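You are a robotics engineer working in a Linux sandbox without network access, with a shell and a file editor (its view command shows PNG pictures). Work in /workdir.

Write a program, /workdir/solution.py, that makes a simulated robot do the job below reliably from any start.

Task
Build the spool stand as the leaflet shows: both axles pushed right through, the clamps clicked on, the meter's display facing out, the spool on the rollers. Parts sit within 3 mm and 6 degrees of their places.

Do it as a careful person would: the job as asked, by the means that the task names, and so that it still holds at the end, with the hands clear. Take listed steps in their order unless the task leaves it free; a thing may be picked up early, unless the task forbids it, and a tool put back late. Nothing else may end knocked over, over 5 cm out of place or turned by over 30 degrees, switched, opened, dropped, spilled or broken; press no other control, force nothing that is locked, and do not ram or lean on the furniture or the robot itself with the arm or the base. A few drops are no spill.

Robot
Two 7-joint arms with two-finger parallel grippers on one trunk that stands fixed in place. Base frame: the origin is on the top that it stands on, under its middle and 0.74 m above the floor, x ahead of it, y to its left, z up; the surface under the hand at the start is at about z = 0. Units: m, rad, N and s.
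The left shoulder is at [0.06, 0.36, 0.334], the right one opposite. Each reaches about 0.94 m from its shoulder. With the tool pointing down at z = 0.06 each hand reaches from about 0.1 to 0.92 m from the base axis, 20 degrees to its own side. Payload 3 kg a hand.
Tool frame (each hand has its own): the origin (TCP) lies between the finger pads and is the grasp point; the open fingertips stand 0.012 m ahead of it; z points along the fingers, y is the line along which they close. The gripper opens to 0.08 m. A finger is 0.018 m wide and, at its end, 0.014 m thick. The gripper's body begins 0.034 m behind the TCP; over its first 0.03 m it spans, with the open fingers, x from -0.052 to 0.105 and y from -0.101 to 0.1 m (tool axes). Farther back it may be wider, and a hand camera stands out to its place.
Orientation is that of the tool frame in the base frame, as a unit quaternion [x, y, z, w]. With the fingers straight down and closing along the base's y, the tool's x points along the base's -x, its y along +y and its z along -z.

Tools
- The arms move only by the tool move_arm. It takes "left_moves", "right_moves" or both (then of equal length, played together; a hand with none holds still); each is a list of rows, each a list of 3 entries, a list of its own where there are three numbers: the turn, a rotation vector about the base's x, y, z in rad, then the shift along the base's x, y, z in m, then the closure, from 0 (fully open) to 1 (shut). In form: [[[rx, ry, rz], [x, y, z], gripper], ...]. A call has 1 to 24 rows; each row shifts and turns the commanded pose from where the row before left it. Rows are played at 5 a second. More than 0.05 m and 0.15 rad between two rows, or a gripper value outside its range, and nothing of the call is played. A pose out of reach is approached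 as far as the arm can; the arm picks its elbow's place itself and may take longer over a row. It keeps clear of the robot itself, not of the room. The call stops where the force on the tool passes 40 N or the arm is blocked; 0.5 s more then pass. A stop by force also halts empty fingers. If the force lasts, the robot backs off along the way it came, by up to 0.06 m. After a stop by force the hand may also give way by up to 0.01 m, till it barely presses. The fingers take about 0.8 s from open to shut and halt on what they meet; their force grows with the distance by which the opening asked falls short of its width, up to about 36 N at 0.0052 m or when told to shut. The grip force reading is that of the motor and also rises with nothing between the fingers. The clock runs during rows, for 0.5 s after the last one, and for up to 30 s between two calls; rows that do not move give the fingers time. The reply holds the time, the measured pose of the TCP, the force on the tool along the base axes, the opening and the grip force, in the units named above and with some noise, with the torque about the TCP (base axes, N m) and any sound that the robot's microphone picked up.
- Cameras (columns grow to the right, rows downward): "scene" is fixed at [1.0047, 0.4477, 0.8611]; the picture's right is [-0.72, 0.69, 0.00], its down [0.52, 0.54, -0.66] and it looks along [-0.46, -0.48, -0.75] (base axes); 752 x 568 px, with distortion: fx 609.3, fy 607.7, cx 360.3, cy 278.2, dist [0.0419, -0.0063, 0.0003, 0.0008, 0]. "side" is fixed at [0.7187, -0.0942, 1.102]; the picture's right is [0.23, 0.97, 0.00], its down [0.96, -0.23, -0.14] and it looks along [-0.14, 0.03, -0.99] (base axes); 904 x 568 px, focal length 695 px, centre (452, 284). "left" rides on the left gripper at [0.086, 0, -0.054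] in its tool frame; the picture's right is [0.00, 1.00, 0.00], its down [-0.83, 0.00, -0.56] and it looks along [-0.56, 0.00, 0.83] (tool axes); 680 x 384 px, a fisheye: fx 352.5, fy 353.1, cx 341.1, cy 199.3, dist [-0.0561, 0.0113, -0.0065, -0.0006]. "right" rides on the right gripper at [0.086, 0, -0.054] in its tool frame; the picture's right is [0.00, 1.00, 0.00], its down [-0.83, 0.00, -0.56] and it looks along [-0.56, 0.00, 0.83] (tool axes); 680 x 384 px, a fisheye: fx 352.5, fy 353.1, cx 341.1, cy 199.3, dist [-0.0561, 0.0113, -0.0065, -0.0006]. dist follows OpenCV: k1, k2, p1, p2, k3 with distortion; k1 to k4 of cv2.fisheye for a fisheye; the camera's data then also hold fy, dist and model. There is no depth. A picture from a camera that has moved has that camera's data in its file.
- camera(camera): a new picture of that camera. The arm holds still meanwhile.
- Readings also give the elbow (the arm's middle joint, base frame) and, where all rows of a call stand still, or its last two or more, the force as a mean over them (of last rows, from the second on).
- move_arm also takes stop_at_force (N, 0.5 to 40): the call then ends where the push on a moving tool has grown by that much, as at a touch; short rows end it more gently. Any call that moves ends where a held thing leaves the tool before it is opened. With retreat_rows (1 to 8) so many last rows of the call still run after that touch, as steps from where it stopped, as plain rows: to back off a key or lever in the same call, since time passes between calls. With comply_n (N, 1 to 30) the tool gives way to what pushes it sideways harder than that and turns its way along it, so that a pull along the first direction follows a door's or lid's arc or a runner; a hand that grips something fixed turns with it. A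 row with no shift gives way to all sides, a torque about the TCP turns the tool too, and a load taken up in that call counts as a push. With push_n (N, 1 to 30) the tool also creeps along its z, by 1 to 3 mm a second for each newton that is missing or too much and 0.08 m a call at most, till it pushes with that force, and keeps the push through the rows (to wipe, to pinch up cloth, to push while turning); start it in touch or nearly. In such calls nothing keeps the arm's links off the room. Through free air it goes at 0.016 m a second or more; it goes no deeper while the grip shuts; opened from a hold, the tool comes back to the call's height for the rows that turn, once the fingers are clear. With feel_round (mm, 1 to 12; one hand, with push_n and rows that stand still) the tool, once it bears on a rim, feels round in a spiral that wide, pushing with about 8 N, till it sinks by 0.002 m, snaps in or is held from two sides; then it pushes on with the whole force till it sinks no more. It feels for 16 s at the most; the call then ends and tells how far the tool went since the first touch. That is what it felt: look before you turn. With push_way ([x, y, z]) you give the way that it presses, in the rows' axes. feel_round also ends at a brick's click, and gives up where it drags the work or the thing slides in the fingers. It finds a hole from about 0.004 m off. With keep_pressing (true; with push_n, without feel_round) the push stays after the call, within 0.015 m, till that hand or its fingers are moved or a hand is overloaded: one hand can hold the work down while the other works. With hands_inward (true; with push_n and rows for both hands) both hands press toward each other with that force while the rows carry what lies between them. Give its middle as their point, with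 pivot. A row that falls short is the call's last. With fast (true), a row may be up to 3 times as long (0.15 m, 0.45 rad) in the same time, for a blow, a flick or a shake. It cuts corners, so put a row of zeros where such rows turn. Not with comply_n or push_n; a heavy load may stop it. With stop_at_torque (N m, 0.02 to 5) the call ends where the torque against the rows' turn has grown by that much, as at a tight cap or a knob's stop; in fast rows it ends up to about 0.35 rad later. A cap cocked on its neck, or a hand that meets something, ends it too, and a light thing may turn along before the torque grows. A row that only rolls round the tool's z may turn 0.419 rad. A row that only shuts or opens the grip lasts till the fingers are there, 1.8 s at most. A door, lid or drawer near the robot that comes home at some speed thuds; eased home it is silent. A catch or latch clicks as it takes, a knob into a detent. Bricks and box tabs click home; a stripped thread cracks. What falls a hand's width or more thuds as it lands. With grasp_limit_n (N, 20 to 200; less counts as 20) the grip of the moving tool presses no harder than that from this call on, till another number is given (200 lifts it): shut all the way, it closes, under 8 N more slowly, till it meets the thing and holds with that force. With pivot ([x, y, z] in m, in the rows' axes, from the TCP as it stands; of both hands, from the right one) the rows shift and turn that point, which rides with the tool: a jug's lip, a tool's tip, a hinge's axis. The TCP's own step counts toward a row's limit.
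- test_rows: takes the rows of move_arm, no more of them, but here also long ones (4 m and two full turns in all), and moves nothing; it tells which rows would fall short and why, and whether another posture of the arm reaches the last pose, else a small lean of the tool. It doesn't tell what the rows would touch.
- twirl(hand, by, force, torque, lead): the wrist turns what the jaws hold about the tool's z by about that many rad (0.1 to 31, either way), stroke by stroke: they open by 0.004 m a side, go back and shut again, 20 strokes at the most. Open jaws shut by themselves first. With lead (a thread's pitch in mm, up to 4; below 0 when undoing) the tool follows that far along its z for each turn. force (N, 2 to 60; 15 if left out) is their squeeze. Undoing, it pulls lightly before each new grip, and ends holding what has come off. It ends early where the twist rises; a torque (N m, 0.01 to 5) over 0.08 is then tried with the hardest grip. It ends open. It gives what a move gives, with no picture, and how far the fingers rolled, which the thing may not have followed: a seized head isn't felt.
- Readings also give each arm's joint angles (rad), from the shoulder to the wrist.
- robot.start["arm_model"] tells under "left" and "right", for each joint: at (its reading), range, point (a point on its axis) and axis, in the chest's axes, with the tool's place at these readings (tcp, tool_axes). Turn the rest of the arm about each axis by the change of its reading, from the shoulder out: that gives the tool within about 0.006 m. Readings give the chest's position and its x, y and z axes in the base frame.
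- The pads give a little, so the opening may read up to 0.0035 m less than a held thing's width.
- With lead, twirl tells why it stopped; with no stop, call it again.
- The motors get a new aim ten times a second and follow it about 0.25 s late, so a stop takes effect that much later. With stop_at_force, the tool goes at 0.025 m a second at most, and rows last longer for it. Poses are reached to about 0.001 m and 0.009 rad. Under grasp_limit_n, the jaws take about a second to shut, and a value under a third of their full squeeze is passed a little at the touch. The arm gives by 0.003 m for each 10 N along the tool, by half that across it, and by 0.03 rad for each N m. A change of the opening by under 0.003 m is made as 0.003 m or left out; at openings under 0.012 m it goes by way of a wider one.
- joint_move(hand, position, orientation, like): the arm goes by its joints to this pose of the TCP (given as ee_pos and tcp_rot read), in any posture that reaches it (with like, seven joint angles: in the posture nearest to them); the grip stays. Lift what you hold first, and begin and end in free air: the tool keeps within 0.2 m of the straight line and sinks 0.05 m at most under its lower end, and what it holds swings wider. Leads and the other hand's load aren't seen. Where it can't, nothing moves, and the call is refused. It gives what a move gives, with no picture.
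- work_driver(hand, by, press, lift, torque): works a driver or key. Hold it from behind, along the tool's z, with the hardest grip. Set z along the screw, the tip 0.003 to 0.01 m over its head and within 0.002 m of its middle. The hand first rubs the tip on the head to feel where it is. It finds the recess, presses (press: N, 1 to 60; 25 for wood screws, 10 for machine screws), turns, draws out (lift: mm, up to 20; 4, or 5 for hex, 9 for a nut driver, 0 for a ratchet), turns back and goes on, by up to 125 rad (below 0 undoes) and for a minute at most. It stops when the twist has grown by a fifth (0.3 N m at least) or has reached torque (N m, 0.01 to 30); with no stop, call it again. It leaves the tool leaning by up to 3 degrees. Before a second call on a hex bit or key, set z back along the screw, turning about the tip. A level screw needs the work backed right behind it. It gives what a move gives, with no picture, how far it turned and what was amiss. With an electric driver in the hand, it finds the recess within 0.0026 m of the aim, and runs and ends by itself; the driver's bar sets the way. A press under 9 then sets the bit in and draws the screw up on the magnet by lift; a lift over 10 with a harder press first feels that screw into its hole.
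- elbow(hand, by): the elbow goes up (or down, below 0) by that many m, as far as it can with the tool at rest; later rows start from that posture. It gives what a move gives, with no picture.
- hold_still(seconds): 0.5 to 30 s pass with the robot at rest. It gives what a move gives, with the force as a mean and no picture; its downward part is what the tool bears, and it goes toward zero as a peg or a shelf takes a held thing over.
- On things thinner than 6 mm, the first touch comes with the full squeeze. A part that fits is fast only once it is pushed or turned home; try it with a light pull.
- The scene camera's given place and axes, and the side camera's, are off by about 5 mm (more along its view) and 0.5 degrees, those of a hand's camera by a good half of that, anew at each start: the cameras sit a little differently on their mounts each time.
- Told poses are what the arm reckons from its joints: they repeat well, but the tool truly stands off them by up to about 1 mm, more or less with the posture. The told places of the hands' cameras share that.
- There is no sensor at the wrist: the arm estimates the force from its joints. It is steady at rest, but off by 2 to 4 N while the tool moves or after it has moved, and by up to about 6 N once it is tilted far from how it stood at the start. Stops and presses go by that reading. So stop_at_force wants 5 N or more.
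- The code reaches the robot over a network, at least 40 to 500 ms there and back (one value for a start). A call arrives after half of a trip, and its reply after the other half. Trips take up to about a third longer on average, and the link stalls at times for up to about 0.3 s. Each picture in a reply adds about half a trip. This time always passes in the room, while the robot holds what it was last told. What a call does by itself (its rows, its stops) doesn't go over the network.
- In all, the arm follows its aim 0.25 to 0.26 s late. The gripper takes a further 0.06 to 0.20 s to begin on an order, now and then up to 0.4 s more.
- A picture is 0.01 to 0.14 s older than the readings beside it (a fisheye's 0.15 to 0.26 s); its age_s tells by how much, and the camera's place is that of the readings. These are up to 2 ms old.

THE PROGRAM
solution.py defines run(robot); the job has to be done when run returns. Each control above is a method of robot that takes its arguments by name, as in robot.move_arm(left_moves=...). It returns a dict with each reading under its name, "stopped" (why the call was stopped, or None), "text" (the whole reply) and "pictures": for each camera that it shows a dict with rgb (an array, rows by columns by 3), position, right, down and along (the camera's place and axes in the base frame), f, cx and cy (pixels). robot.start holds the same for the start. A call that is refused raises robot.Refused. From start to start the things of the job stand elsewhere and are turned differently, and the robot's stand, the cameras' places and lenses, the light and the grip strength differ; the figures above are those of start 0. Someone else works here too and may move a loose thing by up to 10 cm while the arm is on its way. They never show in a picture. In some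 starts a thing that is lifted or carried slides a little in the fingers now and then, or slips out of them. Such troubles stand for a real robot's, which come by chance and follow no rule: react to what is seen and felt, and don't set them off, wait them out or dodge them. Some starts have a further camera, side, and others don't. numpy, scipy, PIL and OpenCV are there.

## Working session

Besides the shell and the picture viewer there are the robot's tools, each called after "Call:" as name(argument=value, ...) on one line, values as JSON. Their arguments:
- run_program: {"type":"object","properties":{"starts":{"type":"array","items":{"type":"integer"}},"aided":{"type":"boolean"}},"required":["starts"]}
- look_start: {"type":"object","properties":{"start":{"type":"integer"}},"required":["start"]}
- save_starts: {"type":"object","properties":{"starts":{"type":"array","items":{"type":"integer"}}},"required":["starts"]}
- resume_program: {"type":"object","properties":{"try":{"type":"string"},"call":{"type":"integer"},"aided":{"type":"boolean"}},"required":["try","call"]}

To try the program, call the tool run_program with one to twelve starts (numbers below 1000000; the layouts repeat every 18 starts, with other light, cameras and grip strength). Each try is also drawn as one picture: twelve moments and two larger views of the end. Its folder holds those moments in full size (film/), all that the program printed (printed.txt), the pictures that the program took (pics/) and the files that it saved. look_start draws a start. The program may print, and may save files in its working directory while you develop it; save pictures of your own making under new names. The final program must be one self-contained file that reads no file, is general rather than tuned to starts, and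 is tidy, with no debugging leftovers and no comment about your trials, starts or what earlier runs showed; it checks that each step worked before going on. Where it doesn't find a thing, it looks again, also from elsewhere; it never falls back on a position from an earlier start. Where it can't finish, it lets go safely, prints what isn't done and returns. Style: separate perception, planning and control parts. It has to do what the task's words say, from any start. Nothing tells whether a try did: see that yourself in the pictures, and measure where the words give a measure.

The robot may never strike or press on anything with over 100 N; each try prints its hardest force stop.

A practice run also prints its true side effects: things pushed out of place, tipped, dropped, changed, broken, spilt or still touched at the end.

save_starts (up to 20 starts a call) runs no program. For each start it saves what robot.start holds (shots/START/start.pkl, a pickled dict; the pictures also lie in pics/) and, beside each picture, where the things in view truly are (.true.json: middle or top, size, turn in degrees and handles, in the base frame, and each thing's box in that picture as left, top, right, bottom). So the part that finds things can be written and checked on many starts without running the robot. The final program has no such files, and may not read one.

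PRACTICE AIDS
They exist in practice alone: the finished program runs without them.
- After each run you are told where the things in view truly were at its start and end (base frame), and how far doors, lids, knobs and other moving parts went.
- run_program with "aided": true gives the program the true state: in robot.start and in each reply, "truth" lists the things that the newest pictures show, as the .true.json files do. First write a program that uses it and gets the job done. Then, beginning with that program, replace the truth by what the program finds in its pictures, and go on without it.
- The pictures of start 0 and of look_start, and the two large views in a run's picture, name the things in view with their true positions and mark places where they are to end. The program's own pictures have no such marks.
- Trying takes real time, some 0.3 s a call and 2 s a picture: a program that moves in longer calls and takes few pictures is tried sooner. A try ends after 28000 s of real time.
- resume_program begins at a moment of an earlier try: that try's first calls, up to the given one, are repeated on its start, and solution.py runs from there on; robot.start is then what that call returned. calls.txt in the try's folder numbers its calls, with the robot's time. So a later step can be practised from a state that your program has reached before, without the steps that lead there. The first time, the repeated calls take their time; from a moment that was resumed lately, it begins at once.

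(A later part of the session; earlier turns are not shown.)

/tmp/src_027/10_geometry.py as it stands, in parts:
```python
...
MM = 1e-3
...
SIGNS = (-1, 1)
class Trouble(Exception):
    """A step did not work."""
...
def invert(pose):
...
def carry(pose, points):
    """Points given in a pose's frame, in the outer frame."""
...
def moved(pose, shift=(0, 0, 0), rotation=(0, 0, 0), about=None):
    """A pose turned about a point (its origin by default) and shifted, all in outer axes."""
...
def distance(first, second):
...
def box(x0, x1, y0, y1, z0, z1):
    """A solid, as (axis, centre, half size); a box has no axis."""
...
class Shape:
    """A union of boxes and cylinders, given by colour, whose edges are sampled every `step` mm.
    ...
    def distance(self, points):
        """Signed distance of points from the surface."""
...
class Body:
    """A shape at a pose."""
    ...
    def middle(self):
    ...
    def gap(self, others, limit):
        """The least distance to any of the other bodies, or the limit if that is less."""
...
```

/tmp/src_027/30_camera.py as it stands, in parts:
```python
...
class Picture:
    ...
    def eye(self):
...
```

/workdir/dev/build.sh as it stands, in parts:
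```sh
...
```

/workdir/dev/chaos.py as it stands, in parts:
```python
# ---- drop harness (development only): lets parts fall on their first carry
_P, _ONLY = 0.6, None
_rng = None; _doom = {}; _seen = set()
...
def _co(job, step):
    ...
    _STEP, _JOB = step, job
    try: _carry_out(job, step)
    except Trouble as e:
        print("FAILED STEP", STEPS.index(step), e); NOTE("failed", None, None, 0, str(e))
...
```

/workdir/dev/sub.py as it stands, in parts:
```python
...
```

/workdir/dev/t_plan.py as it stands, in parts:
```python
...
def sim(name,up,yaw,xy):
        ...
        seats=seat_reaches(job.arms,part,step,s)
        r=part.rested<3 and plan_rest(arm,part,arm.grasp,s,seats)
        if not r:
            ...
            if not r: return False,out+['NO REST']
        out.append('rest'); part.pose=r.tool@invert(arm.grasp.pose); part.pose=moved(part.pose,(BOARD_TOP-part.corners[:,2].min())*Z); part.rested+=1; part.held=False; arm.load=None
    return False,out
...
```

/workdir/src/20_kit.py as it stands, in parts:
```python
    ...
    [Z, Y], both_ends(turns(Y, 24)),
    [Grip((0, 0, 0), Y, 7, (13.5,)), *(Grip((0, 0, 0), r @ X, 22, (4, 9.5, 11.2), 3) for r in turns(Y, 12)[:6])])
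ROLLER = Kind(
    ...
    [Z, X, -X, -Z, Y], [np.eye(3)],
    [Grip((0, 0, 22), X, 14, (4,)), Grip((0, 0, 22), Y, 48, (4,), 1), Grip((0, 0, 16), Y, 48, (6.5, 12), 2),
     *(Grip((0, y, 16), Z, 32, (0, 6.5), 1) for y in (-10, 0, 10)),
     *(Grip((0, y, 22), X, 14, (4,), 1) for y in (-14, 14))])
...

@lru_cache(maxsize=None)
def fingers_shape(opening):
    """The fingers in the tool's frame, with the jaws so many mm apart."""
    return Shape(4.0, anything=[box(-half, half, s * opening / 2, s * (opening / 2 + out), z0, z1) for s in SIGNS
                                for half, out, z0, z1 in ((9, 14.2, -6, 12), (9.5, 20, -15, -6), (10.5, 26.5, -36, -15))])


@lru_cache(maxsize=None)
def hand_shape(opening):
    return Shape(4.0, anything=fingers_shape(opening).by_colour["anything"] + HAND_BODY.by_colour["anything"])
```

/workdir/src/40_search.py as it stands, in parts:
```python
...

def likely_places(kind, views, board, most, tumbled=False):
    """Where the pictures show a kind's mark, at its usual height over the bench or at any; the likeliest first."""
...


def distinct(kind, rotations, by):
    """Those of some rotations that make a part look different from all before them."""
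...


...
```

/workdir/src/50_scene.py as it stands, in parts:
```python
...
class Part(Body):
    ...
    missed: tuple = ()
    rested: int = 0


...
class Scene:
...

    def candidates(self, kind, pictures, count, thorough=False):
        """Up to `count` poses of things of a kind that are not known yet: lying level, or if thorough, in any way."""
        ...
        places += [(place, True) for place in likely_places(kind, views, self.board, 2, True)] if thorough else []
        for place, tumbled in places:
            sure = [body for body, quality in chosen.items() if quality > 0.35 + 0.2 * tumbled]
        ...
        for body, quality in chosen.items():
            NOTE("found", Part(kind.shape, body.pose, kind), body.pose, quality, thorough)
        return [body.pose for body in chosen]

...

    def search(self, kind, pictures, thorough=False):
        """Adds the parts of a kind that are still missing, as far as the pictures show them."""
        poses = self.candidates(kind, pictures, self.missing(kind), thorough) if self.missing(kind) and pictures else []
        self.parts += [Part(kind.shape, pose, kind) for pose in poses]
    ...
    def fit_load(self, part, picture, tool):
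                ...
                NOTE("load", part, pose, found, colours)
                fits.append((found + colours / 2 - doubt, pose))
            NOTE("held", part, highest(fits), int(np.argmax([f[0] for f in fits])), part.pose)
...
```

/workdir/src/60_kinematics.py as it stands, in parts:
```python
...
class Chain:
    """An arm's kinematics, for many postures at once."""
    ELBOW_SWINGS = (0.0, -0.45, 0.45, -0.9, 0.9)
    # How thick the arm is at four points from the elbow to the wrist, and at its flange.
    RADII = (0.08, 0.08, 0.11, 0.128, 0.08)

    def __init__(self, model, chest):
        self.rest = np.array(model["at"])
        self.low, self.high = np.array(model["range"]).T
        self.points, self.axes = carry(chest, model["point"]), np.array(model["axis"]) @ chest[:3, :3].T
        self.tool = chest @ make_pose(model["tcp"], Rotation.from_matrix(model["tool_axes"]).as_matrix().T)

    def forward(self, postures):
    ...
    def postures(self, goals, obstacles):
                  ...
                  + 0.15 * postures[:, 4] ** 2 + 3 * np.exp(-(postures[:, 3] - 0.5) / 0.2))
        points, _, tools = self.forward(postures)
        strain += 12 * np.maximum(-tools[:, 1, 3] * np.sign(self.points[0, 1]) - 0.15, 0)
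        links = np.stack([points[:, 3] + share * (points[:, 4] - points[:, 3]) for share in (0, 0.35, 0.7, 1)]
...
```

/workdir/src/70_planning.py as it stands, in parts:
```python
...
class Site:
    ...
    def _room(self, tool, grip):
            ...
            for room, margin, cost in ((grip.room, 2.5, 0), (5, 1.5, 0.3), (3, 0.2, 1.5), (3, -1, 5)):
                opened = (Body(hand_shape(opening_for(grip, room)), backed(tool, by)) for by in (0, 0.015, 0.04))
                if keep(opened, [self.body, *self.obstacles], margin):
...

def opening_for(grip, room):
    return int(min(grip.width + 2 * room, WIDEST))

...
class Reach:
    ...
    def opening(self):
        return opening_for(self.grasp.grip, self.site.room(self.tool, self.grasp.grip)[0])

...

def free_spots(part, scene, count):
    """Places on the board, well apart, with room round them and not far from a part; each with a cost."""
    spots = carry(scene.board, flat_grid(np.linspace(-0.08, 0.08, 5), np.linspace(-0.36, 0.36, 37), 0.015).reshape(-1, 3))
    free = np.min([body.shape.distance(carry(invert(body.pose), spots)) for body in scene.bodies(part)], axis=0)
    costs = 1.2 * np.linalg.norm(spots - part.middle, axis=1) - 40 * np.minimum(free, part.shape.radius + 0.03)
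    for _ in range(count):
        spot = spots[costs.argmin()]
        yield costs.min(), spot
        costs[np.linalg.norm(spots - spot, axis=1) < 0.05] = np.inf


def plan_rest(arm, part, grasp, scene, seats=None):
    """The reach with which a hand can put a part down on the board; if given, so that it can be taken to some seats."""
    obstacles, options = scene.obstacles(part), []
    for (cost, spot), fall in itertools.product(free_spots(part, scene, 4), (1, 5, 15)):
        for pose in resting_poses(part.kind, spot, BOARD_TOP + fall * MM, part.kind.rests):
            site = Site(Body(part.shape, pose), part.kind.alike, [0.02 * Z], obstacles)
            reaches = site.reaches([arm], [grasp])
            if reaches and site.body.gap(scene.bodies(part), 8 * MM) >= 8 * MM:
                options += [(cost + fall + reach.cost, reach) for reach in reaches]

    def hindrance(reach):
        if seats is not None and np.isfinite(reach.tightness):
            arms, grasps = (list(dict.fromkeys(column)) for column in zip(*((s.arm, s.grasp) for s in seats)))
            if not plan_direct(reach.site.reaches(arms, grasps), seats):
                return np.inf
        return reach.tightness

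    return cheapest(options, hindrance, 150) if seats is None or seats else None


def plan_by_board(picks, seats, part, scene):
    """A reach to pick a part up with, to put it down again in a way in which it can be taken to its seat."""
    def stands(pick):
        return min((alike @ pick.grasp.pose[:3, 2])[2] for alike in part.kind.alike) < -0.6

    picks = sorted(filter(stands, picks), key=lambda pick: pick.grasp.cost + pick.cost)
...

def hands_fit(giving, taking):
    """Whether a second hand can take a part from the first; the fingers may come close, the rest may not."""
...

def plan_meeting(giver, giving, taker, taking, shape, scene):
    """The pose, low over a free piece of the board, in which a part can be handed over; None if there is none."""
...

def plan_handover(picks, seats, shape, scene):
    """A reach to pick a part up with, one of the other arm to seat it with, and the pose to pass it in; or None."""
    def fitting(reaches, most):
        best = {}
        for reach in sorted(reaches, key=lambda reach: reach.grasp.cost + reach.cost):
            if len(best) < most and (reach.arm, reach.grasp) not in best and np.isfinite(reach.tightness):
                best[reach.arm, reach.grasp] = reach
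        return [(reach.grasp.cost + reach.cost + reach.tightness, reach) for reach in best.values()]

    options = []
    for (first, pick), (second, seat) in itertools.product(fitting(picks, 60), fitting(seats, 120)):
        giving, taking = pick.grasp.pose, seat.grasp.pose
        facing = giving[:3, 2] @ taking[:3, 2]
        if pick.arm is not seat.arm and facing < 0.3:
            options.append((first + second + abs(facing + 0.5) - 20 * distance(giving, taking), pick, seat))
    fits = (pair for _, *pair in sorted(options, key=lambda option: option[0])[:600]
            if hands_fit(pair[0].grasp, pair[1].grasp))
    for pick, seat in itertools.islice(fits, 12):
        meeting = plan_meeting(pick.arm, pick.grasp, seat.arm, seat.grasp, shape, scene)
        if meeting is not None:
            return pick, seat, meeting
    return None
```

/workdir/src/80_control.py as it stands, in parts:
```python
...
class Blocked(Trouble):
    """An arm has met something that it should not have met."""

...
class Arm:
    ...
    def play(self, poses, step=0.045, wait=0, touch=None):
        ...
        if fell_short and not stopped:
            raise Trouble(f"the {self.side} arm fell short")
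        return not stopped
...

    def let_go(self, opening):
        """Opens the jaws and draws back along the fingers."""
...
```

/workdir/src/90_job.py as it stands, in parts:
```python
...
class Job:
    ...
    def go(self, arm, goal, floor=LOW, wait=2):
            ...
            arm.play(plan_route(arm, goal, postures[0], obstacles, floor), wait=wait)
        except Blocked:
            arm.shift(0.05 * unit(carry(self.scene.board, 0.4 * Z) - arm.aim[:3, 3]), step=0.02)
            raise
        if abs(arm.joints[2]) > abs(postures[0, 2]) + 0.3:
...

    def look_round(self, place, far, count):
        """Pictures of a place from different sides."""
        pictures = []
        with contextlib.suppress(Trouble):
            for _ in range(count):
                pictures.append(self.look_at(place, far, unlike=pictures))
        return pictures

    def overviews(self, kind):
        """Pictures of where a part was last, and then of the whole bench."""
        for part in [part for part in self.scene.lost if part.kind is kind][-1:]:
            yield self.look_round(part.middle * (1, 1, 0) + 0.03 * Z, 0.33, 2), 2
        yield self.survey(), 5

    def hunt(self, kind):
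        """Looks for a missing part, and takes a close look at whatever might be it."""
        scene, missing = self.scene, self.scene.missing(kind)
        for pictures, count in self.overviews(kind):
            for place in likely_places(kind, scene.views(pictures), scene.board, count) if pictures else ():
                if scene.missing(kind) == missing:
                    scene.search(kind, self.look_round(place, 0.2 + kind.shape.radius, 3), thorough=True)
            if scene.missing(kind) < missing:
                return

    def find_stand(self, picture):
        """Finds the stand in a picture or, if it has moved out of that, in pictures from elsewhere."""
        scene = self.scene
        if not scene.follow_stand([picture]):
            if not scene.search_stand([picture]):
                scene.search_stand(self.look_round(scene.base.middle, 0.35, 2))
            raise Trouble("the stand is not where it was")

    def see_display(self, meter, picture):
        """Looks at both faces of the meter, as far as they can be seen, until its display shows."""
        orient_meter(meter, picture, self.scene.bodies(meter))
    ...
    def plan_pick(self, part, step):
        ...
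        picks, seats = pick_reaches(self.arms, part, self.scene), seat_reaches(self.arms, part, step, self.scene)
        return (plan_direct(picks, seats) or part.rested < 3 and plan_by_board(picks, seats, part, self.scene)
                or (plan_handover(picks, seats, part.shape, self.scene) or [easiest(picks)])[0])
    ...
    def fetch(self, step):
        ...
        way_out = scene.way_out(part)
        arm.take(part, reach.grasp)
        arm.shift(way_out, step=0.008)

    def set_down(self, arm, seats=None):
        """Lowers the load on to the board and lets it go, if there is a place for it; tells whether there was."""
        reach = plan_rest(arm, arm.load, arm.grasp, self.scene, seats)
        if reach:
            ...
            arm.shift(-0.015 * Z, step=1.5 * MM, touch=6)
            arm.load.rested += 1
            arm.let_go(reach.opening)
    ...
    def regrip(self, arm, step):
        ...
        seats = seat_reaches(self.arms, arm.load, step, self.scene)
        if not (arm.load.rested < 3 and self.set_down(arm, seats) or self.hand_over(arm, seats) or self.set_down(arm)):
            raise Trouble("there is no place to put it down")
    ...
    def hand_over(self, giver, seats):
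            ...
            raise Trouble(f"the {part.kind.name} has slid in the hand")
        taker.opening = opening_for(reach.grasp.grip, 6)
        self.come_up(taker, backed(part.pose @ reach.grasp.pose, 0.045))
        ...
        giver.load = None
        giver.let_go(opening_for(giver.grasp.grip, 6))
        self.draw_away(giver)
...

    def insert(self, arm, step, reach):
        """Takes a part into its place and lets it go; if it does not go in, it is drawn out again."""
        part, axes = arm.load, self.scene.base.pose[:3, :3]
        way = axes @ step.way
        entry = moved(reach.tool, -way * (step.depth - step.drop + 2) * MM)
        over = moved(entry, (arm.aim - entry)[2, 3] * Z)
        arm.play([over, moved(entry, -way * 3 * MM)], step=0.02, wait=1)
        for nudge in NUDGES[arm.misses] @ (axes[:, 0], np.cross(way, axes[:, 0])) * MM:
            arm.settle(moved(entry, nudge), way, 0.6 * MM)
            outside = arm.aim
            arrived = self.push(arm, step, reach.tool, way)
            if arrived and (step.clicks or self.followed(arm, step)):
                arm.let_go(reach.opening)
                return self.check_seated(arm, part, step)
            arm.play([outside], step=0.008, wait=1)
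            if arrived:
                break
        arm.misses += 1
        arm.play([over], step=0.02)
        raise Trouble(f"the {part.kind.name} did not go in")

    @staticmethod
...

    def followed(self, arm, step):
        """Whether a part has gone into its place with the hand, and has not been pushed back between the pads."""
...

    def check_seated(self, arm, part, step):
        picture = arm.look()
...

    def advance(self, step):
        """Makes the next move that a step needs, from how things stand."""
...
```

```bash
cd /workdir && export OMP_NUM_THREADS=1 && python - <<'E'
import sys; sys.path.insert(0,'dev')
from sub import *
sub('20','''Grip((0, 0, 16), Y, 48, (6.5, 12), 2),
''','''*(Grip((0, 0, z), Y, 48, (6.5, 11), 2) for z in (3, 17)),
''')
between('70','def free_spots','def plan_by_board','''def free_spots(part, scene, count):
    """Places on the board, well apart, with room round them and near a part but not where it was put before."""
    spots = carry(scene.board, flat_grid(np.linspace(-0.08, 0.08, 5), np.linspace(-0.36, 0.36, 37), 0.015).reshape(-1, 3))
    free = np.min([body.shape.distance(carry(invert(body.pose), spots)) for body in scene.bodies(part)], axis=0)
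    costs = 1.2 * np.linalg.norm(spots - part.middle, axis=1) - 40 * np.minimum(free, part.shape.radius + 0.05)
    costs += sum(np.linalg.norm(spots - rest, axis=1) < 0.05 for rest in part.rests)
    for _ in range(count):
        spot = spots[costs.argmin()]
        yield costs.min(), spot
        costs[np.linalg.norm(spots - spot, axis=1) < 0.05] = np.inf


def plan_rest(arm, part, grasp, scene, seats=None):
    """The reach with which a hand can put a part down on the board; if given, so that it can be taken to some seats."""
    obstacles, options = scene.obstacles(part), []
    for (cost, spot), fall in itertools.product(free_spots(part, scene, 4), (1, 5, 15)):
        for pose in resting_poses(part.kind, spot, BOARD_TOP, part.kind.rests):
            site = Site(Body(part.shape, moved(pose, fall * MM * Z)), part.kind.alike, [0.02 * Z], obstacles)
            reaches = site.reaches([arm], [grasp])
            if reaches and site.body.gap(scene.bodies(part), 8 * MM) >= 8 * MM:
                landed = Site(Body(part.shape, pose), part.kind.alike, [0.02 * Z], obstacles)
                options += [(cost + fall + reach.cost, (reach, landed)) for reach in reaches]

    def hindrance(option):
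        reach, landed = option
        if seats is not None and np.isfinite(reach.tightness):
            arms, grasps = (list(dict.fromkeys(column)) for column in zip(*((s.arm, s.grasp) for s in seats)))
            if not plan_direct(landed.reaches(arms, grasps), seats):
                return np.inf
        return reach.tightness

    option = cheapest(options, hindrance, 150) if seats is None or seats else None
    return option and option[0]


''')
between('70','def hands_fit','def plan_meeting','''@lru_cache(maxsize=None)
def hands_fit(offset, first_width, second_width):
    """Whether two hands, one at an offset from the other, can pass a part; only their fingers may come close."""
    hands = (np.eye(4), first_width), (np.reshape(offset, (4, 4)), second_width)
    for by, margin in ((0.0, 1.5 * MM), (0.012, 1.5 * MM), (0.04, 8 * MM)):
        for (still, held), (moving, width) in (hands, hands[::-1]):
            coming = Body(hand_shape(opening_for(width, 6)), backed(moving, by))
            if Body(hand_shape(int(held)), still).gap([coming], margin) < margin:
                return False
    return Body(HAND_BODY, np.eye(4)).gap([Body(HAND_BODY, hands[1][0])], 8 * MM) >= 8 * MM


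''')
between('70','def plan_handover',None,'''def plan_handover(picks, seats, shape, scene):
    """A reach to pick a part up with, one of the other arm to seat it with, and the pose to pass it in; or None."""
    def fitting(reaches):
        best = {}
        for reach in sorted(reaches, key=lambda reach: reach.grasp.cost + reach.cost):
            if (reach.arm, reach.grasp) not in best and np.isfinite(reach.tightness):
                best[reach.arm, reach.grasp] = reach
        return [(reach.grasp.cost + reach.cost + reach.tightness, reach) for reach in best.values()]

    options = []
    for (first, pick), (second, seat) in itertools.product(fitting(picks), fitting(seats)):
        offset = invert(pick.grasp.pose) @ seat.grasp.pose
        if pick.arm is not seat.arm and offset[2, 2] < 0.3:
            cost = first + second + abs(offset[2, 2] + 0.5) - 20 * np.linalg.norm(offset[:3, 3])
            options.append((cost, tuple(offset.round(5).flat), pick, seat))
    fits = ((pick, seat) for _, offset, pick, seat in sorted(options, key=lambda option: option[0])
            if hands_fit(offset, pick.grasp.grip.width, seat.grasp.grip.width))
    for pick, seat in itertools.islice(fits, 12):
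        meeting = plan_meeting(pick.arm, pick.grasp, seat.arm, seat.grasp, shape, scene)
        if meeting is not None:
            return pick, seat, meeting
    return None
''')
sub('70','''def opening_for(grip, room):
    return int(min(grip.width + 2 * room, WIDEST))''','''def opening_for(width, room):
    return int(min(width + 2 * room, WIDEST))''')
sub('70','opening_for(grip, room)), backed','opening_for(grip.width, room)), backed')
sub('70','opening_for(self.grasp.grip, self','opening_for(self.grasp.grip.width, self')
sub('90','opening_for(reach.grasp.grip, 6)','opening_for(reach.grasp.grip.width, 6)')
sub('90','opening_for(giver.grasp.grip, 6)','opening_for(giver.grasp.grip.width, 6)')
sub('50','    rested: int = 0','    rests: tuple = ()')
sub('90','part.rested < 3','len(part.rests) < 3')
sub('90','arm.load.rested < 3','len(arm.load.rests) < 3')
sub('90','arm.load.rested += 1','arm.load.rests += (arm.load.middle,)')
s=open('dev/t_plan.py').read().replace('part.rested<3','len(part.rests)<3').replace('part.rested+=1','part.rests+=(part.middle,)'); open('dev/t_plan.py','w').write(s)
E
(timeout 570 python dev/t_plan.py 5 bearing cheek roller axle > /tmp/p1.txt 2>&1 &  timeout 570 python dev/t_plan.py 4 meter spool > /tmp/p2.txt 2>&1; wait); cat /tmp/p1.txt /tmp/p2.txt
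```

```text
bearing [0. 0. 1.] ok 4/5 picks [0, 1, 1, 1, 1] hand 0 1s
     [0.48 0.31] 52 NO PICK
bearing [0. 1. 0.] ok 4/5 picks [2, 0, 2, 2, 2] hand 4 7s
     [ 0.39 -0.22] 270 NO PICK
cheek [0. 0. 1.] ok 5/5 picks [1, 1, 1, 1, 1] hand 0 1s
cheek [0. 1. 0.] ok 3/5 picks [0, 0, 2, 2, 2] hand 3 6s
     [ 0.38 -0.13] 114 NO PICK
     [ 0.63 -0.23] 92 NO PICK
cheek [-0. -0. -1.] ok 5/5 picks [2, 2, 2, 2, 2] hand 5 8s
roller [0. 0. 1.] ok 5/5 picks [1, 1, 2, 1, 2] hand 0 4s
roller [0. 1. 0.] ok 5/5 picks [1, 2, 1, 1, 1] hand 0 3s
axle [0. 0. 1.] ok 4/5 picks [2, 1, 0, 1, 1] hand 0 9s
     [ 0.36 -0.06] 33 NO PICK
axle [0.   0.06 1.  ] ok 3/5 picks [0, 1, 0, 1, 1] hand 0 5s
     [0.52 0.31] 126 NO PICK
     [ 0.35 -0.12] 202 NO PICK
meter [0. 0. 1.] ok 3/4 picks [0, 2, 1, 1] hand 0 3s
     [0.48 0.31] 52 NO PICK
meter [1. 0. 0.] ok 3/4 picks [2, 2, 2, 0] hand 3 9s
     [ 0.34 -0.01] 165 NO PICK
meter [-1. -0. -0.] ok 3/4 picks [0, 2, 2, 2] hand 3 7s
     [0.35 0.07] 307 NO PICK
meter [-0. -0. -1.] ok 4/4 picks [2, 2, 2, 2] hand 4 9s
meter [0. 1. 0.] ok 4/4 picks [2, 2, 2, 3] hand 3 22s
spool [0. 0. 1.] ok 4/4 picks [1, 1, 1, 1] hand 0 2s
spool [0. 1. 0.] ok 4/4 picks [2, 2, 2, 2] hand 4 8s
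```

```bash
cd /workdir && export OMP_NUM_THREADS=1 && python - <<'E'
import sys; sys.path.insert(0,'/workdir/dev')
from load import *
log,notes=runlog('027_start43')
for i in range(884,900):
    m,k,r=log[i]
    if m=='camera': print(i,m,k); continue
    side='left' if 'left_moves' in k or k.get('hand')=='left' else 'right'
    rows=k.get(side+'_moves',[])
    print(i,m,side,len(rows),'rot',np.round(np.sum([x[0] for x in rows],0),2),'pos',np.round(r[side+'_ee_pos'],3),'q',np.round(r[side+'_joint angles'],2),'elb',np.round(r[side+'_elbow'],2),(r['stopped'] or '')[:50])
print(log[0][2]['arm_model']['right']['range'])
# statistics of the third joint over all normal runs
import glob
for run in ['026_start20','026_start23','026_start24','026_start27','026_start29','026_start34','027_start36','027_start48']:
    log,_=runlog(run); q=np.array([[r['left_joint angles'][2],r['right_joint angles'][2]] for m,k,r in log if 'left_joint angles' in r])
    print(run,np.percentile(q,[0,5,50,95,100],axis=0).T.round(2).tolist(),sum(m=='elbow' for m,_,_ in log), 'time',[r['time'] for m,k,r in log if 'time' in r][-1])
E
```

```text
884 move_arm left 10 rot [0. 0. 0.] pos [ 0.52 -0.15  0.03] q [ 0.65  0.91  0.16  1.5   0.29  0.83 -2.  ] elb [0.29 0.17 0.46] stopped in row 9 (left hand): the force on the too
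885 move_arm left 2 rot [0 0 0] pos [ 0.52 -0.15  0.03] q [ 0.65  0.91  0.16  1.5   0.29  0.83 -2.  ] elb [0.29 0.17 0.46] 
886 move_arm left 6 rot [0. 0. 0.] pos [ 0.54 -0.14  0.07] q [ 0.62  0.84  0.16  1.52  0.28  0.9  -2.  ] elb [0.29 0.18 0.48] 
887 move_arm left 19 rot [ 0.07 -0.13  1.5 ] pos [ 0.48 -0.08  0.18] q [ 0.98  0.31 -0.17  2.16  0.26  0.43 -0.46] elb [0.17 0.22 0.61] 
888 camera {'camera': 'left'}
889 move_arm left 22 rot [0.14 0.26 1.04] pos [0.48 0.42 0.33] q [ 0.42 -0.43 -0.53  2.46 -0.24  1.06  0.04] elb [0.02 0.42 0.65] 
890 elbow left 0 rot 0.0 pos [0.48 0.42 0.33] q [ 0.21 -0.39 -0.33  2.47 -0.14  1.05 -0.04] elb [0.02 0.4  0.66] 
891 move_arm right 24 rot [-0.42 -0.12  1.95] pos [ 0.48 -0.28  0.2 ] q [ 0.36 -0.19 -0.21  2.77 -0.65  0.31 -1.24] elb [ 0.08 -0.37  0.66] 
892 move_arm right 24 rot [-0.31 -0.13  1.69] pos [ 0.48 -0.19  0.17] q [ 1.82 -0.38 -1.66  2.64 -1.39  0.23 -2.13] elb [ 0.17 -0.46  0.62] stopped in row 19 (right hand): the arm was blocke
893 move_arm right 3 rot [0. 0. 0.] pos [ 0.48 -0.18  0.19] q [ 1.74 -0.36 -1.54  2.65 -1.27  0.24 -2.2 ] elb [ 0.16 -0.45  0.63] stopped in row 3 (right hand): the arm was blocked
894 move_arm right 17 rot [ 0.42  0.51 -1.44] pos [ 0.55 -0.21  0.18] q [ 2.15 -0.38 -1.88  2.34 -0.52  0.74 -1.65] elb [ 0.2  -0.43  0.62] stopped in row 14 (right hand): the arm was blocke
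895 move_arm right 3 rot [0. 0. 0.] pos [ 0.54 -0.18  0.22] q [ 2.07 -0.33 -1.7   2.32 -0.43  0.81 -1.64] elb [ 0.18 -0.42  0.63] 
896 move_arm right 19 rot [ 0.05  0.16 -2.29] pos [ 0.48 -0.4   0.33] q [ 0.7  -0.52 -0.74  2.46 -0.38  1.1   0.21] elb [ 0.02 -0.47  0.64] 
897 elbow right 0 rot 0.0 pos [ 0.48 -0.4   0.33] q [ 0.3  -0.41 -0.37  2.48 -0.16  1.05  0.04] elb [ 0.02 -0.41  0.65] 
898 move_arm left 24 rot [ 0.07  0.12 -1.04] pos [ 0.51 -0.14  0.2 ] q [ 0.7   0.57  0.16  1.6  -0.11  1.07 -0.15] elb [0.23 0.2  0.56] 
899 move_arm left 1 rot [0 0 0] pos [ 0.51 -0.14  0.2 ] q [ 0.7   0.57  0.16  1.6  -0.11  1.07 -0.16] elb [0.23 0.2  0.56] 
[[-2.86234, 2.86234], [-1.72788, 1.72788], [-2.86234, 2.86234], [0.10472, 3.03687], [-2.86234, 2.86234], [-0.57596, 3.12414], [-3.64774, 2.07694]]
026_start20 [[-0.69, -0.59, -0.1, 0.22, 0.44], [-0.58, -0.33, -0.06, 0.15, 0.39]] 20 time 770.7
026_start23 [[-0.16, -0.15, -0.15, 0.32, 0.48], [-0.67, -0.36, -0.0, 0.44, 0.57]] 22 time 774.4
026_start24 [[-0.68, -0.22, -0.21, 0.25, 0.64], [-0.67, -0.35, -0.19, 0.27, 0.54]] 21 time 1099.4
026_start27 [[-0.78, -0.38, -0.37, 0.02, 0.34], [-0.66, -0.41, -0.19, 0.24, 0.49]] 24 time 894.4
026_start29 [[-0.37, -0.17, -0.17, 0.22, 0.46], [-0.89, -0.46, -0.02, 0.32, 0.52]] 23 time 831.1
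026_start34 [[-0.72, -0.35, -0.34, 0.03, 0.14], [-0.69, -0.2, 0.16, 0.46, 1.18]] 26 time 884.1
027_start36 [[-0.58, -0.28, -0.16, 0.28, 0.83], [-0.72, -0.47, -0.16, 0.23, 0.5]] 72 time 3297.3
027_start48 [[-0.84, -0.29, 0.1, 0.48, 1.15], [-0.88, -0.36, -0.06, 0.38, 0.84]] 147 time 3582.6
```

```bash
cd /workdir && export OMP_NUM_THREADS=1 && python - <<'E'
import sys; sys.path.insert(0,'/workdir/dev')
from load import *
log,notes=runlog('027_start43')
print(log[892][2]['stopped']); print(log[894][2]['stopped'])
job,step=job_at('027_start43',890); a=job.arms[1]
p=tool_pose(log[890][2],'right'); ps=[]
for i in (891,892):
    for r in log[i][1]['right_moves']: p=moved(p,r[1],r[0]); ps.append(p)
q,s=a.chain.postures(np.array(ps),job.scene.obstacles())
for k in range(0,48,6): print(k,ps[k][:3,3].round(2),'z',ps[k][:3,2].round(2),q[k].round(2),round(s[k],1))
print(q[-1].round(2),s[-1])
Q=[]
for run in ['026_start20','026_start23','026_start24','026_start27','026_start29','026_start34','027_start36','027_start48']:
    log,_=runlog(run); q=np.array([r[s+'_joint angles'] for m,k,r in log for s in('left','right') if s+'_moves' in k]); Q.append(q)
    print(run,np.percentile(q[:,5],[0,2,10,50]).round(2),end=' | ')
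Q=np.vstack(Q)
for lo,hi in ((-1,.3),(.3,.45),(.45,.6),(.6,.8),(.8,4)):
    m=(Q[:,5]>lo)&(Q[:,5]<=hi); print('\n',lo,hi,m.sum(),np.percentile(np.abs(Q[m,2]),[50,90,100]).round(2) if m.any() else '',end='')
E
```

```text
stopped in row 19 (right hand): the arm was blocked (forearm on something outside); the commanded pose is now the measured one
stopped in row 14 (right hand): the arm was blocked (forearm on something outside); the commanded pose is now the measured one
0 [ 0.48 -0.39  0.33] z [ 0.01 -0.02 -1.  ] [-0.07 -0.39  0.    2.49 -0.02  1.03 -0.15] 0.1
6 [ 0.48 -0.36  0.3 ] z [ 0.09 -0.09 -0.99] [ 0.02 -0.4   0.    2.6  -0.12  0.86 -0.46] 0.1
12 [ 0.48 -0.33  0.26] z [ 0.17 -0.13 -0.98] [ 0.1  -0.36  0.    2.69 -0.24  0.66 -0.77] 0.3
18 [ 0.48 -0.3   0.23] z [ 0.26 -0.13 -0.96] [ 0.15 -0.29  0.    2.76 -0.38  0.46 -1.08] 0.5
24 [ 0.48 -0.27  0.19] z [ 0.33 -0.09 -0.94] [ 0.16 -0.17  0.    2.78 -0.59  0.25 -1.36] 0.7
30 [ 0.48 -0.24  0.18] z [ 0.37 -0.01 -0.93] [ 0.17 -0.1   0.    2.78 -0.73  0.11 -1.72] 0.7
36 [ 0.48 -0.21  0.17] z [ 0.39  0.1  -0.92] [ 0.23 -0.05  0.    2.79 -0.54 -0.01 -2.36] 0.8
42 [ 0.48 -0.18  0.17] z [ 0.36  0.22 -0.91] [ 0.55 -0.01  0.    2.72  0.89  0.    2.28] inf
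[ 0.66  0.45 -0.45  2.64 -0.79 -0.46 -2.65] 1.5239616017059734
026_start20 [0.03 0.14 0.29 0.54] | 026_start23 [0.05 0.15 0.29 0.52] | 026_start24 [0.03 0.14 0.29 0.56] | 026_start27 [0.03 0.13 0.33 0.54] | 026_start29 [0.05 0.14 0.27 0.48] | 026_start34 [0.09 0.17 0.25 0.5 ] | 027_start36 [0.04 0.17 0.4  0.59] | 027_start48 [0.03 0.2  0.34 0.9 ] | 
 -1 0.3 329 [0.18 0.4  0.66]
 0.3 0.45 658 [0.19 0.37 0.65]
 0.45 0.6 1125 [0.2  0.38 0.77]
 0.6 0.8 609 [0.2  0.4  1.18]
 0.8 4 1318 [0.16 0.45 1.15]
```

```bash
cd /workdir && export OMP_NUM_THREADS=1 && python - <<'E'
import sys; sys.path.insert(0,'dev')
from sub import *
sub('60','''        self.low, self.high = np.array(model["range"]).T
''','''        self.low, self.high = np.array(model["range"]).T
        self.low[5] = max(self.low[5], self.TIGHTEST_WRIST)
        self.jams = []
''')
sub('60','''    ELBOW_SWINGS = (0.0, -0.45, 0.45, -0.9, 0.9)
''','''    ELBOW_SWINGS = (0.0, -0.45, 0.45, -0.9, 0.9)
    TIGHTEST_WRIST = -0.2
''')
sub('60','''        points, _, tools = self.forward(postures)
''','''        strain += sum(5 * np.exp(-np.linalg.norm(postures - jam, axis=1) / 0.6) for jam in self.jams)
        points, _, tools = self.forward(postures)
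''')
sub('90','''        except Blocked:
''','''        except Blocked:
            arm.chain.jams.append(postures[0])
''')
sub('80','''raise Trouble(f"the {self.side} arm fell short")''','''raise Blocked(f"the {self.side} arm fell short")''')
sub('80','''"""An arm has met something that it should not have met."""''','''"""An arm has not got to where it was sent."""''')
sub('50','''                fits.append((found + colours / 2 - doubt, pose))''','''                fits.append((max(found, 0 if doubt else 0.4) + colours / 2 - doubt, pose))''')
between('90','    def insert(self','    def followed','''    def insert(self, arm, step, reach):
        """Takes a part into its place; if it does not go in, it is drawn out again."""
        part, axes = arm.load, self.scene.base.pose[:3, :3]
        way = axes @ step.way
        entry = moved(reach.tool, -way * (step.depth - step.drop + 2) * MM)
        over = moved(entry, (arm.aim - entry)[2, 3] * Z)
        arm.play([over, moved(entry, -way * 3 * MM)], step=0.02, wait=1)
        for nudge in NUDGES[arm.misses] @ (axes[:, 0], np.cross(way, axes[:, 0])) * MM:
            arm.settle(moved(entry, nudge), way, 0.6 * MM)
            outside = arm.aim
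            arrived = arm.push(reach.tool, way, step)
            if arrived and self.followed(arm, step):
                return self.release(arm, step, reach.opening)
            arm.play([outside], step=0.008, wait=1)
            if arrived:
                break
        arm.misses += 1
        arm.play([over], step=0.02)
        raise Trouble(f"the {part.kind.name} did not go in")

''')
between('90','    def check_seated','    def advance','''    def release(self, arm, step, opening):
        """Lets a part go in its place, after pressing it home if it has to click, and sees that it sits there."""
        part = arm.load
        if step.clicks:
            arm.press()
        arm.let_go(opening)
        picture = arm.look()
        self.find_stand(picture)
        if not self.scene.fit_seated(part, step, picture) or step.clicks and not arm.clicked:
            raise Trouble(f"the {part.kind.name} does not sit in its place")
        self.scene.put(part, step)

''')
sub('80','''    def let_go(self''','''    def push(self, goal, way, step):
        """Pushes the load along a way, as a step asks; tells whether the tool got to its goal."""
        def short():
            return way @ (goal - self.pose)[:3, 3] / MM

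        self.shift((short() + step.beyond) * MM * way, step=step.pace * MM, wait=1, touch=step.touch)
        NOTE("push", self.load, self.load.pose, short(), (self.reply["stopped"], self.read("force"), invert(goal) @ self.pose))
        return short() < step.slack

    def press(self):
        """Presses the load down firmly, and eases off again."""
        self.shift(-18 * MM * Z, step=1.5 * MM, touch=28)
        NOTE("click", self.load, self.load.pose, self.clicked, (self.reply["stopped"], self.read("force")))
        self.play([self.pose], wait=1)

    def let_go(self''')
sub('90','''        arm.take(part, reach.grasp)
        arm.shift(way_out, step=0.008)
''','''        arm.take(part, reach.grasp)
        if step.clicks and scene.in_place(part, step, step.drop):
            self.release(arm, step, reach.opening)
        else:
            arm.shift(way_out, step=0.008)
''')
E
python dev/story.py 027_start48 | cut -c1-260; python dev/story.py 027_start48 3 | cut -c1-130 | head -50
```

```text
0 cartridge 0:80 gY36 !slipped_out_of found gX28 hand gY36 seated
2 cheek 101:148 gY12 !slipped_out_of found gY12 seated
3 bearing 148:261 gY7 !slipped_out_of found !is_not_where_i found !is_not_where_i found gY7 seated
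4 bearing 261:349 gY7 !slipped_out_of found !is_not_where_i found !is_not_where_i found gY7 seated
5 bearing 349:568 !is_not_where_i found gX22 gZ22 gX22 !slipped_out_of found !is_not_where_i found !is_not_where_i found !is_not_where_i found !is_not_where_i found !is_not_where_i found gX22 failed
6 bearing 568:1273 gZ22 gX22 gZ22 gX22 gX22 gX22 gX22 failed
7 roller 1273:1343 gX24 !slipped_out_of found gX24 seated !does_not_sit_i
11 clamp 1411:1483 gY12 !slipped_out_of found gZ8 hand gY12 seated
14 meter 1529:1580 !is_not_where_i found gY48 seated
15 spool 1580:1629 gY44 !slipped_out_of found gY44 seated
   151 confirm bearing 0.75 0.74 T[ 519 -205   19] y0 t90 e[-0.   0.9 -0. ]
   153 confirm bearing 0.97 0.82 T[ 519 -205   19] y0 t90 e[-0.1  0.3 -0. ]
   158 grip r Y7 spot(0, 0, 0) pose[  0.   0.  13. 180.   0.   0.]
   159 trouble the bearing slipped out of the hand
   174 found bearing 0.23  T[483 -60  29] y1 t90 e[196.9  98.6 -17.6]
   177 confirm bearing 0.63 -1.00 T[483 -60  29] y1 t90 e[195.5  97.2 -18. ]
   177 trouble the bearing is not where it was
   191 found bearing 0.57  T[483 -60  29] y1 t90 e[ 22.3 330.9  -5.8]
   194 confirm bearing 0.09 -0.28 T[483 -60  29] y1 t90 e[ 34.6 328.2 -10. ]
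   194 trouble the bearing is not where it was
   241 found bearing 0.33  T[ 519 -265   19] y0 t90 e[-88.  -43.8  -1.1]
   244 confirm bearing 0.74 0.74 T[ 589 -205   19] y0 t90 e[ 0.8 -0.7 -0.1]
   246 confirm bearing 0.97 0.76 T[ 589 -205   19] y0 t90 e[-0.3  0.2 -0. ]
   251 grip r Y7 spot(0, 0, 0) pose[ -1.   0.  13. 180.  -0.  -0.]
   253 held bearing 0.00  T[462  28  80] y-1 t90 e[ 1.5  0.8 -0.4]
   257 push 0.4 [ 2.  -1.  -1.5]
   258 held bearing 0.00  T[459  25  56] y-4 t90 e[0.9 0.5 0.4]
   258 misfit [4.3 0.9 0.2]
   261 seated bearing 1.00  T[459  26  52] y0 t90 e[-0.   0.4  0.1]
   261 misfit [0.2 1.  0.4]
```

```bash
cd /workdir && export OMP_NUM_THREADS=1 && python dev/calls.py 027_start48 156:160 | cut -c1-220; python - <<'E'
import sys; sys.path.insert(0,'/workdir/dev')
from load import *
from notes import picture_at
log,notes=runlog('027_start48')
cams=[i for i in range(159,242) if log[i][0]=='camera']; print(cams)
P=np.array([.483,-.060,.029])
ims=[];labs=[]
for i in cams[:2]:
    p=picture_at(log,notes,i); ims.append(overlay(p,[],centre=P,w=340,h=250,z=3)); labs.append(i)
for i,c in ((174,(.680,.039,.011)),(172,(.680,.039,.011)),(191,(.505,.271,.023)),(241,(.431,-.309,.018))):
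    p=picture_at(log,notes,i); ims.append(overlay(p,[],centre=np.array(c),w=340,h=250,z=2)); labs.append(i)
sheet(ims,3,labels=labs)
E
```

```text
156 r 9 d [  0.2   0.  -28.1] r [0. 0. 0.] g25 8 -> [ 518.6 -204.8   31.7] F [1.1, -0.4, -0.5] w24.5  
157 r 2 d [0 0 0] r [0. 0. 0.] g0  -> [ 518.6 -204.8   31.7] F [1.2, -0.1, -0.3] w6.6  
158 r 3 d [ 0.  0. 20.] r [0. 0. 0.] g0  -> [ 518.8 -204.6   52. ] F [0.8, -0.6, -1.6] w6.6  
159 r 13 d [-56.8 233.3  40.7] r [ 0.3  0.5 -1. ] g0  -> [473.1 -20.8  92.7] F [1.2, -0.5, -1.3] w0.0 stopped in row 9 (right hand): the held  
160 r 12 d [ 43.8   0.1 181.8] r [-0.1 24.5 -0.5] g0  -> [516.9 -20.9 275.1] F [1.2, 0.2, -0.8] w0.0  
[161, 165, 168, 170, 174, 177, 179, 184, 187, 189, 191, 194, 197, 202, 205, 207, 209, 211, 213, 215, 219, 221, 223, 225, 228, 230, 232, 234, 237, 239, 241]
```

View /tmp/s.png

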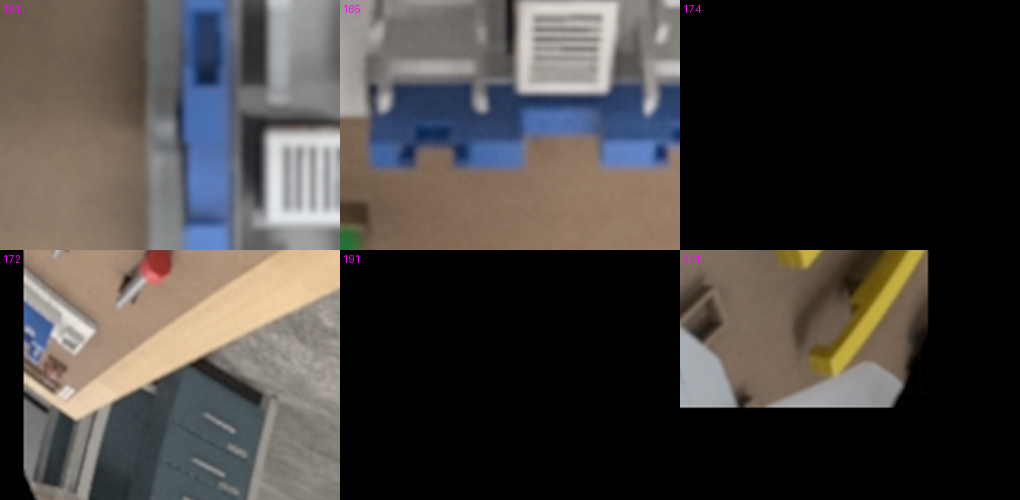

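```bash
cd /workdir && export OMP_NUM_THREADS=1 && python - <<'E'
import sys; sys.path.insert(0,'dev')
from sub import *
sub('20','''for r in turns(Y, 12)[:6])])''','''for r in turns(Y, 12)[:6])],
    ("steel", "red"))''')
between('40','def likely_places','def distinct','''def likely_places(kind, views, board, most, around=None, tumbled=False):
    """Where on the bench, or round a place, the pictures show a kind's mark at its usual height or at any."""
    mark, pitch = kind.mark, 3 * MM
    centre, half = BENCH.middle, BENCH.high - BENCH.middle
    if around is not None:
        centre, half = carry(invert(board), around), np.full(3, 0.04 + mark.radius)
    spans = [middle + np.arange(-size - 0.12, size + 0.12, pitch) for middle, size in zip(centre[:2], half)]
    heights = np.arange(4, 80, 8) * MM if tumbled else [mark.middle[2] - kind.shape.low[2]]
    flat = np.array([flat_grid(*spans, BOARD_TOP + height) for height in heights])
    grids = carry(board, flat)
    likeness = np.array([patch_likeness(mark, views, grid, pitch) for grid in grids])
    likeness *= covers(BENCH, board, grids[0]) & (np.abs(flat[0] - centre) < half)[..., :2].all(-1)
    places = []
    while len(places) < most and likeness.max() > 0.06:
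        places.append(grids[np.unravel_index(likeness.argmax(), likeness.shape)])
        likeness[:, np.linalg.norm((grids[0] - places[-1])[..., :2], axis=-1) < 0.6 * mark.radius + 8 * MM] = 0
    return places


''')
between('50','    def candidates(self','        for place, tumbled in places','''    def candidates(self, kind, pictures, count, around=None):
        """Up to `count` poses of things of a kind that are not known yet: lying level, or round a place in any way."""
        views, scored, chosen = self.views(pictures), [], {}
        places = [(place, False) for place in likely_places(kind, views, self.board, 2 * count + 4, around)]
        if around is not None:
            places = places[:3] + [(place, True) for place in likely_places(kind, views, self.board, 2, around, True)]
''')
sub('50','body.pose, quality, thorough)','body.pose, quality, around)')
sub('50','def search(self, kind, pictures, thorough=False):','def search(self, kind, pictures, around=None):')
sub('50','self.missing(kind), thorough) if','self.missing(kind), around) if')
between('90','    def look_round(self','    def find_stand','''    def look_round(self, place, far, count):
        """Pictures of a place from different sides."""
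        pictures = []
        with contextlib.suppress(Trouble):
            for _ in range(count):
                pictures.append(self.look_at(place, far, unlike=pictures))
        return pictures

    def overviews(self, kind):
        """Ever more pictures of where such parts were last, and then of the whole bench; each time with how many
        places in them are worth a closer look."""
        for part in [part for part in self.scene.lost if part.kind is kind][:-3:-1]:
            pictures = []
            for sides in np.outer(SIGNS, self.scene.board[:3, 1]), np.outer(SIGNS, self.scene.board[:3, 0]):
                for side in sides:
                    with contextlib.suppress(Trouble):
                        pictures.append(self.look_at(part.middle * (1, 1, 0) + 0.03 * Z, 0.33, sides=[side]))
                yield pictures, 2
        yield self.survey(), 5

    def hunt(self, kind):
        """Looks for a missing part, and takes a close look at whatever might be it."""
        scene, missing, seen = self.scene, self.scene.missing(kind), []
        for pictures, count in self.overviews(kind):
            places = likely_places(kind, scene.views(pictures), scene.board, count + len(seen)) if pictures else []
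            places = [place for place in places if all(np.linalg.norm(place - other) > 0.025 for other in seen)]
            for place in places[:count]:
                if scene.missing(kind) == missing:
                    seen.append(place)
                    scene.search(kind, self.look_round(place, 0.2 + kind.shape.radius, 3), place)
            if scene.missing(kind) < missing:
                return

''')
E
cat dev/t_search.py; (timeout 560 python dev/t_search.py 026_start20 026_start23 026_start24 026_start27 > /tmp/p1.txt 2>&1 &  timeout 560 python dev/t_search.py 026_start29 026_start34 027_start36 027_start48 > /tmp/p2.txt 2>&1; wait); cat /tmp/p1.txt /tmp/p2.txt | cut -c1-330
```

```text
import sys; sys.path.insert(0,'/workdir/dev')
import load; from load import *

for n in sys.argv[1:]:
    t0=time.time(); R,job,pics,_=survey_pics(f'015_start{n}' if '_' not in n else n); t1=time.time(); job.scene.search_all(pics); s=job.scene
    print('\n',n,'t %.1f %.1f'%(t1-t0,time.time()-t1),'base',six(s.base.pose) if s.base else None,'board',six(s.board)[[0,1,5]])
    print('   ',compare(s,log_truth(R.log,[i for i,c in enumerate(R.log) if c[0]=="camera"][7]+1),len(sys.argv)==2))
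    pickle.dump([(p.kind.name,p.pose) for p in s.parts+[Part(l.shape,l.pose,FIGURE) for l in s.leaflet]]+[('board',s.board)],open(f'/tmp/parts{n}.pkl','wb'))
    sheet([overlay(p,s.parts+s.leaflet,w=680,h=384) for p in pics],2,f'/tmp/s{n}.png')

 026_start20 t 1.0 26.8 base [500.16 -10.17   4.95  -0.    -0.01  -0.14] board [478.75  -8.72  -0.23]
    ['roller [-0.6 -0.1 -3.1]']

 026_start23 t 1.1 22.4 base [500.15 -60.92   7.2    0.    -0.    -0.31] board [476.54 -61.41  -0.29]
    ['axle [-2.9 -2.4  0.2]', 'roller [-1.2 -1.9 -2.4]', 'cartridge [-0.2 -2.6  1.8]', 'meter [-1.9 -2.3  2.3]']

 026_start24 t 1.0 18.7 base [502.16 -10.35  10.02  -0.01   0.01  -0.3 ] board [481.49  -9.86  -0.1 ]
    ['bearing [3.7 1.5 0.1]', 'bearing [ 3.2  2.1 -0.1]', 'roller [-0.7  0.7 -3.7]', 'cartridge [ 2.  -1.9 -2.2]', 'guide [ 2.4  1.9 -1.8]']

 026_start27 t 1.0 26.7 base [500.29 -11.48   6.96  -0.01  -0.    -0.14] board [479.82 -11.75   0.03]
    ['bearing [0.7 2.7 1.2]', 'bearing [1.1 2.7 0.8]', 'bearing [-0.1  1.9  2.7]', 'clamp [ 0.3  1.2 -3.8]', 'clamp [ 0.2  1.9 -2.6]']

 026_start29 t 1.0 20.0 base [ 499.67 -109.79    6.21   -0.     -0.01   -0.11] board [ 478.61 -109.36   -0.07]
    []

 026_start34 t 0.9 25.8 base [430.87  -7.3    8.01   0.    -0.    44.96] board [416.21 -20.89  45.09]
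    ['bearing [-0.7  3.4  0.8]', 'bearing [-4.3 -0.2  0.2]', 'axle [-2.2 -1.8 -4. ]', 'meter [10.7  0.8 -1. ]']

 027_start36 t 1.2 20.4 base [500.69 -12.25   5.41  -0.02  -0.01  -0.04] board [478.99 -12.41  -0.16]
    ['cheek [-2.2 -2.4  0. ]', 'cheek [-2.  -2.4 -0.5]', 'bearing [-1.2 -2.6 -1.7]', 'bearing [-1.3 -2.5 -2.1]', 'bearing [-0.5 -2.  -2.3]', 'roller [-1.1 -3.1 -1.3]', 'clamp [-1.9 -1.6  2.7]', 'clamp [-2.1 -2.   0.9]']

 027_start48 t 1.2 27.3 base [501.09 -11.53   5.45  -0.01  -0.01   0.  ] board [478.64 -11.69  -0.2 ]
    ['guide [ 1.2 -2.5  1.9]']
```

```bash
cd /workdir && python - <<'E'
s=open('dev/chaos.py').read()
s=s.replace("_P, _ONLY = 0.6, None","_P, _ONLY, _RANGE = 0.9, {'bearing'}, range(1, 7)")
s=s.replace("""    try: _carry_out(job, step)
""","""    if STEPS.index(step) not in _RANGE:
        job.scene.parts.append(Part(Shape(anything=[box(0, 1, 0, 1, 0, 1)]), job.scene.base.pose, FIGURE, step)); return
    try: _carry_out(job, step)
""")
open('dev/chaos.py','w').write(s)
E
dev/build.sh chaos.py
```

```text
2157 solution.py
```

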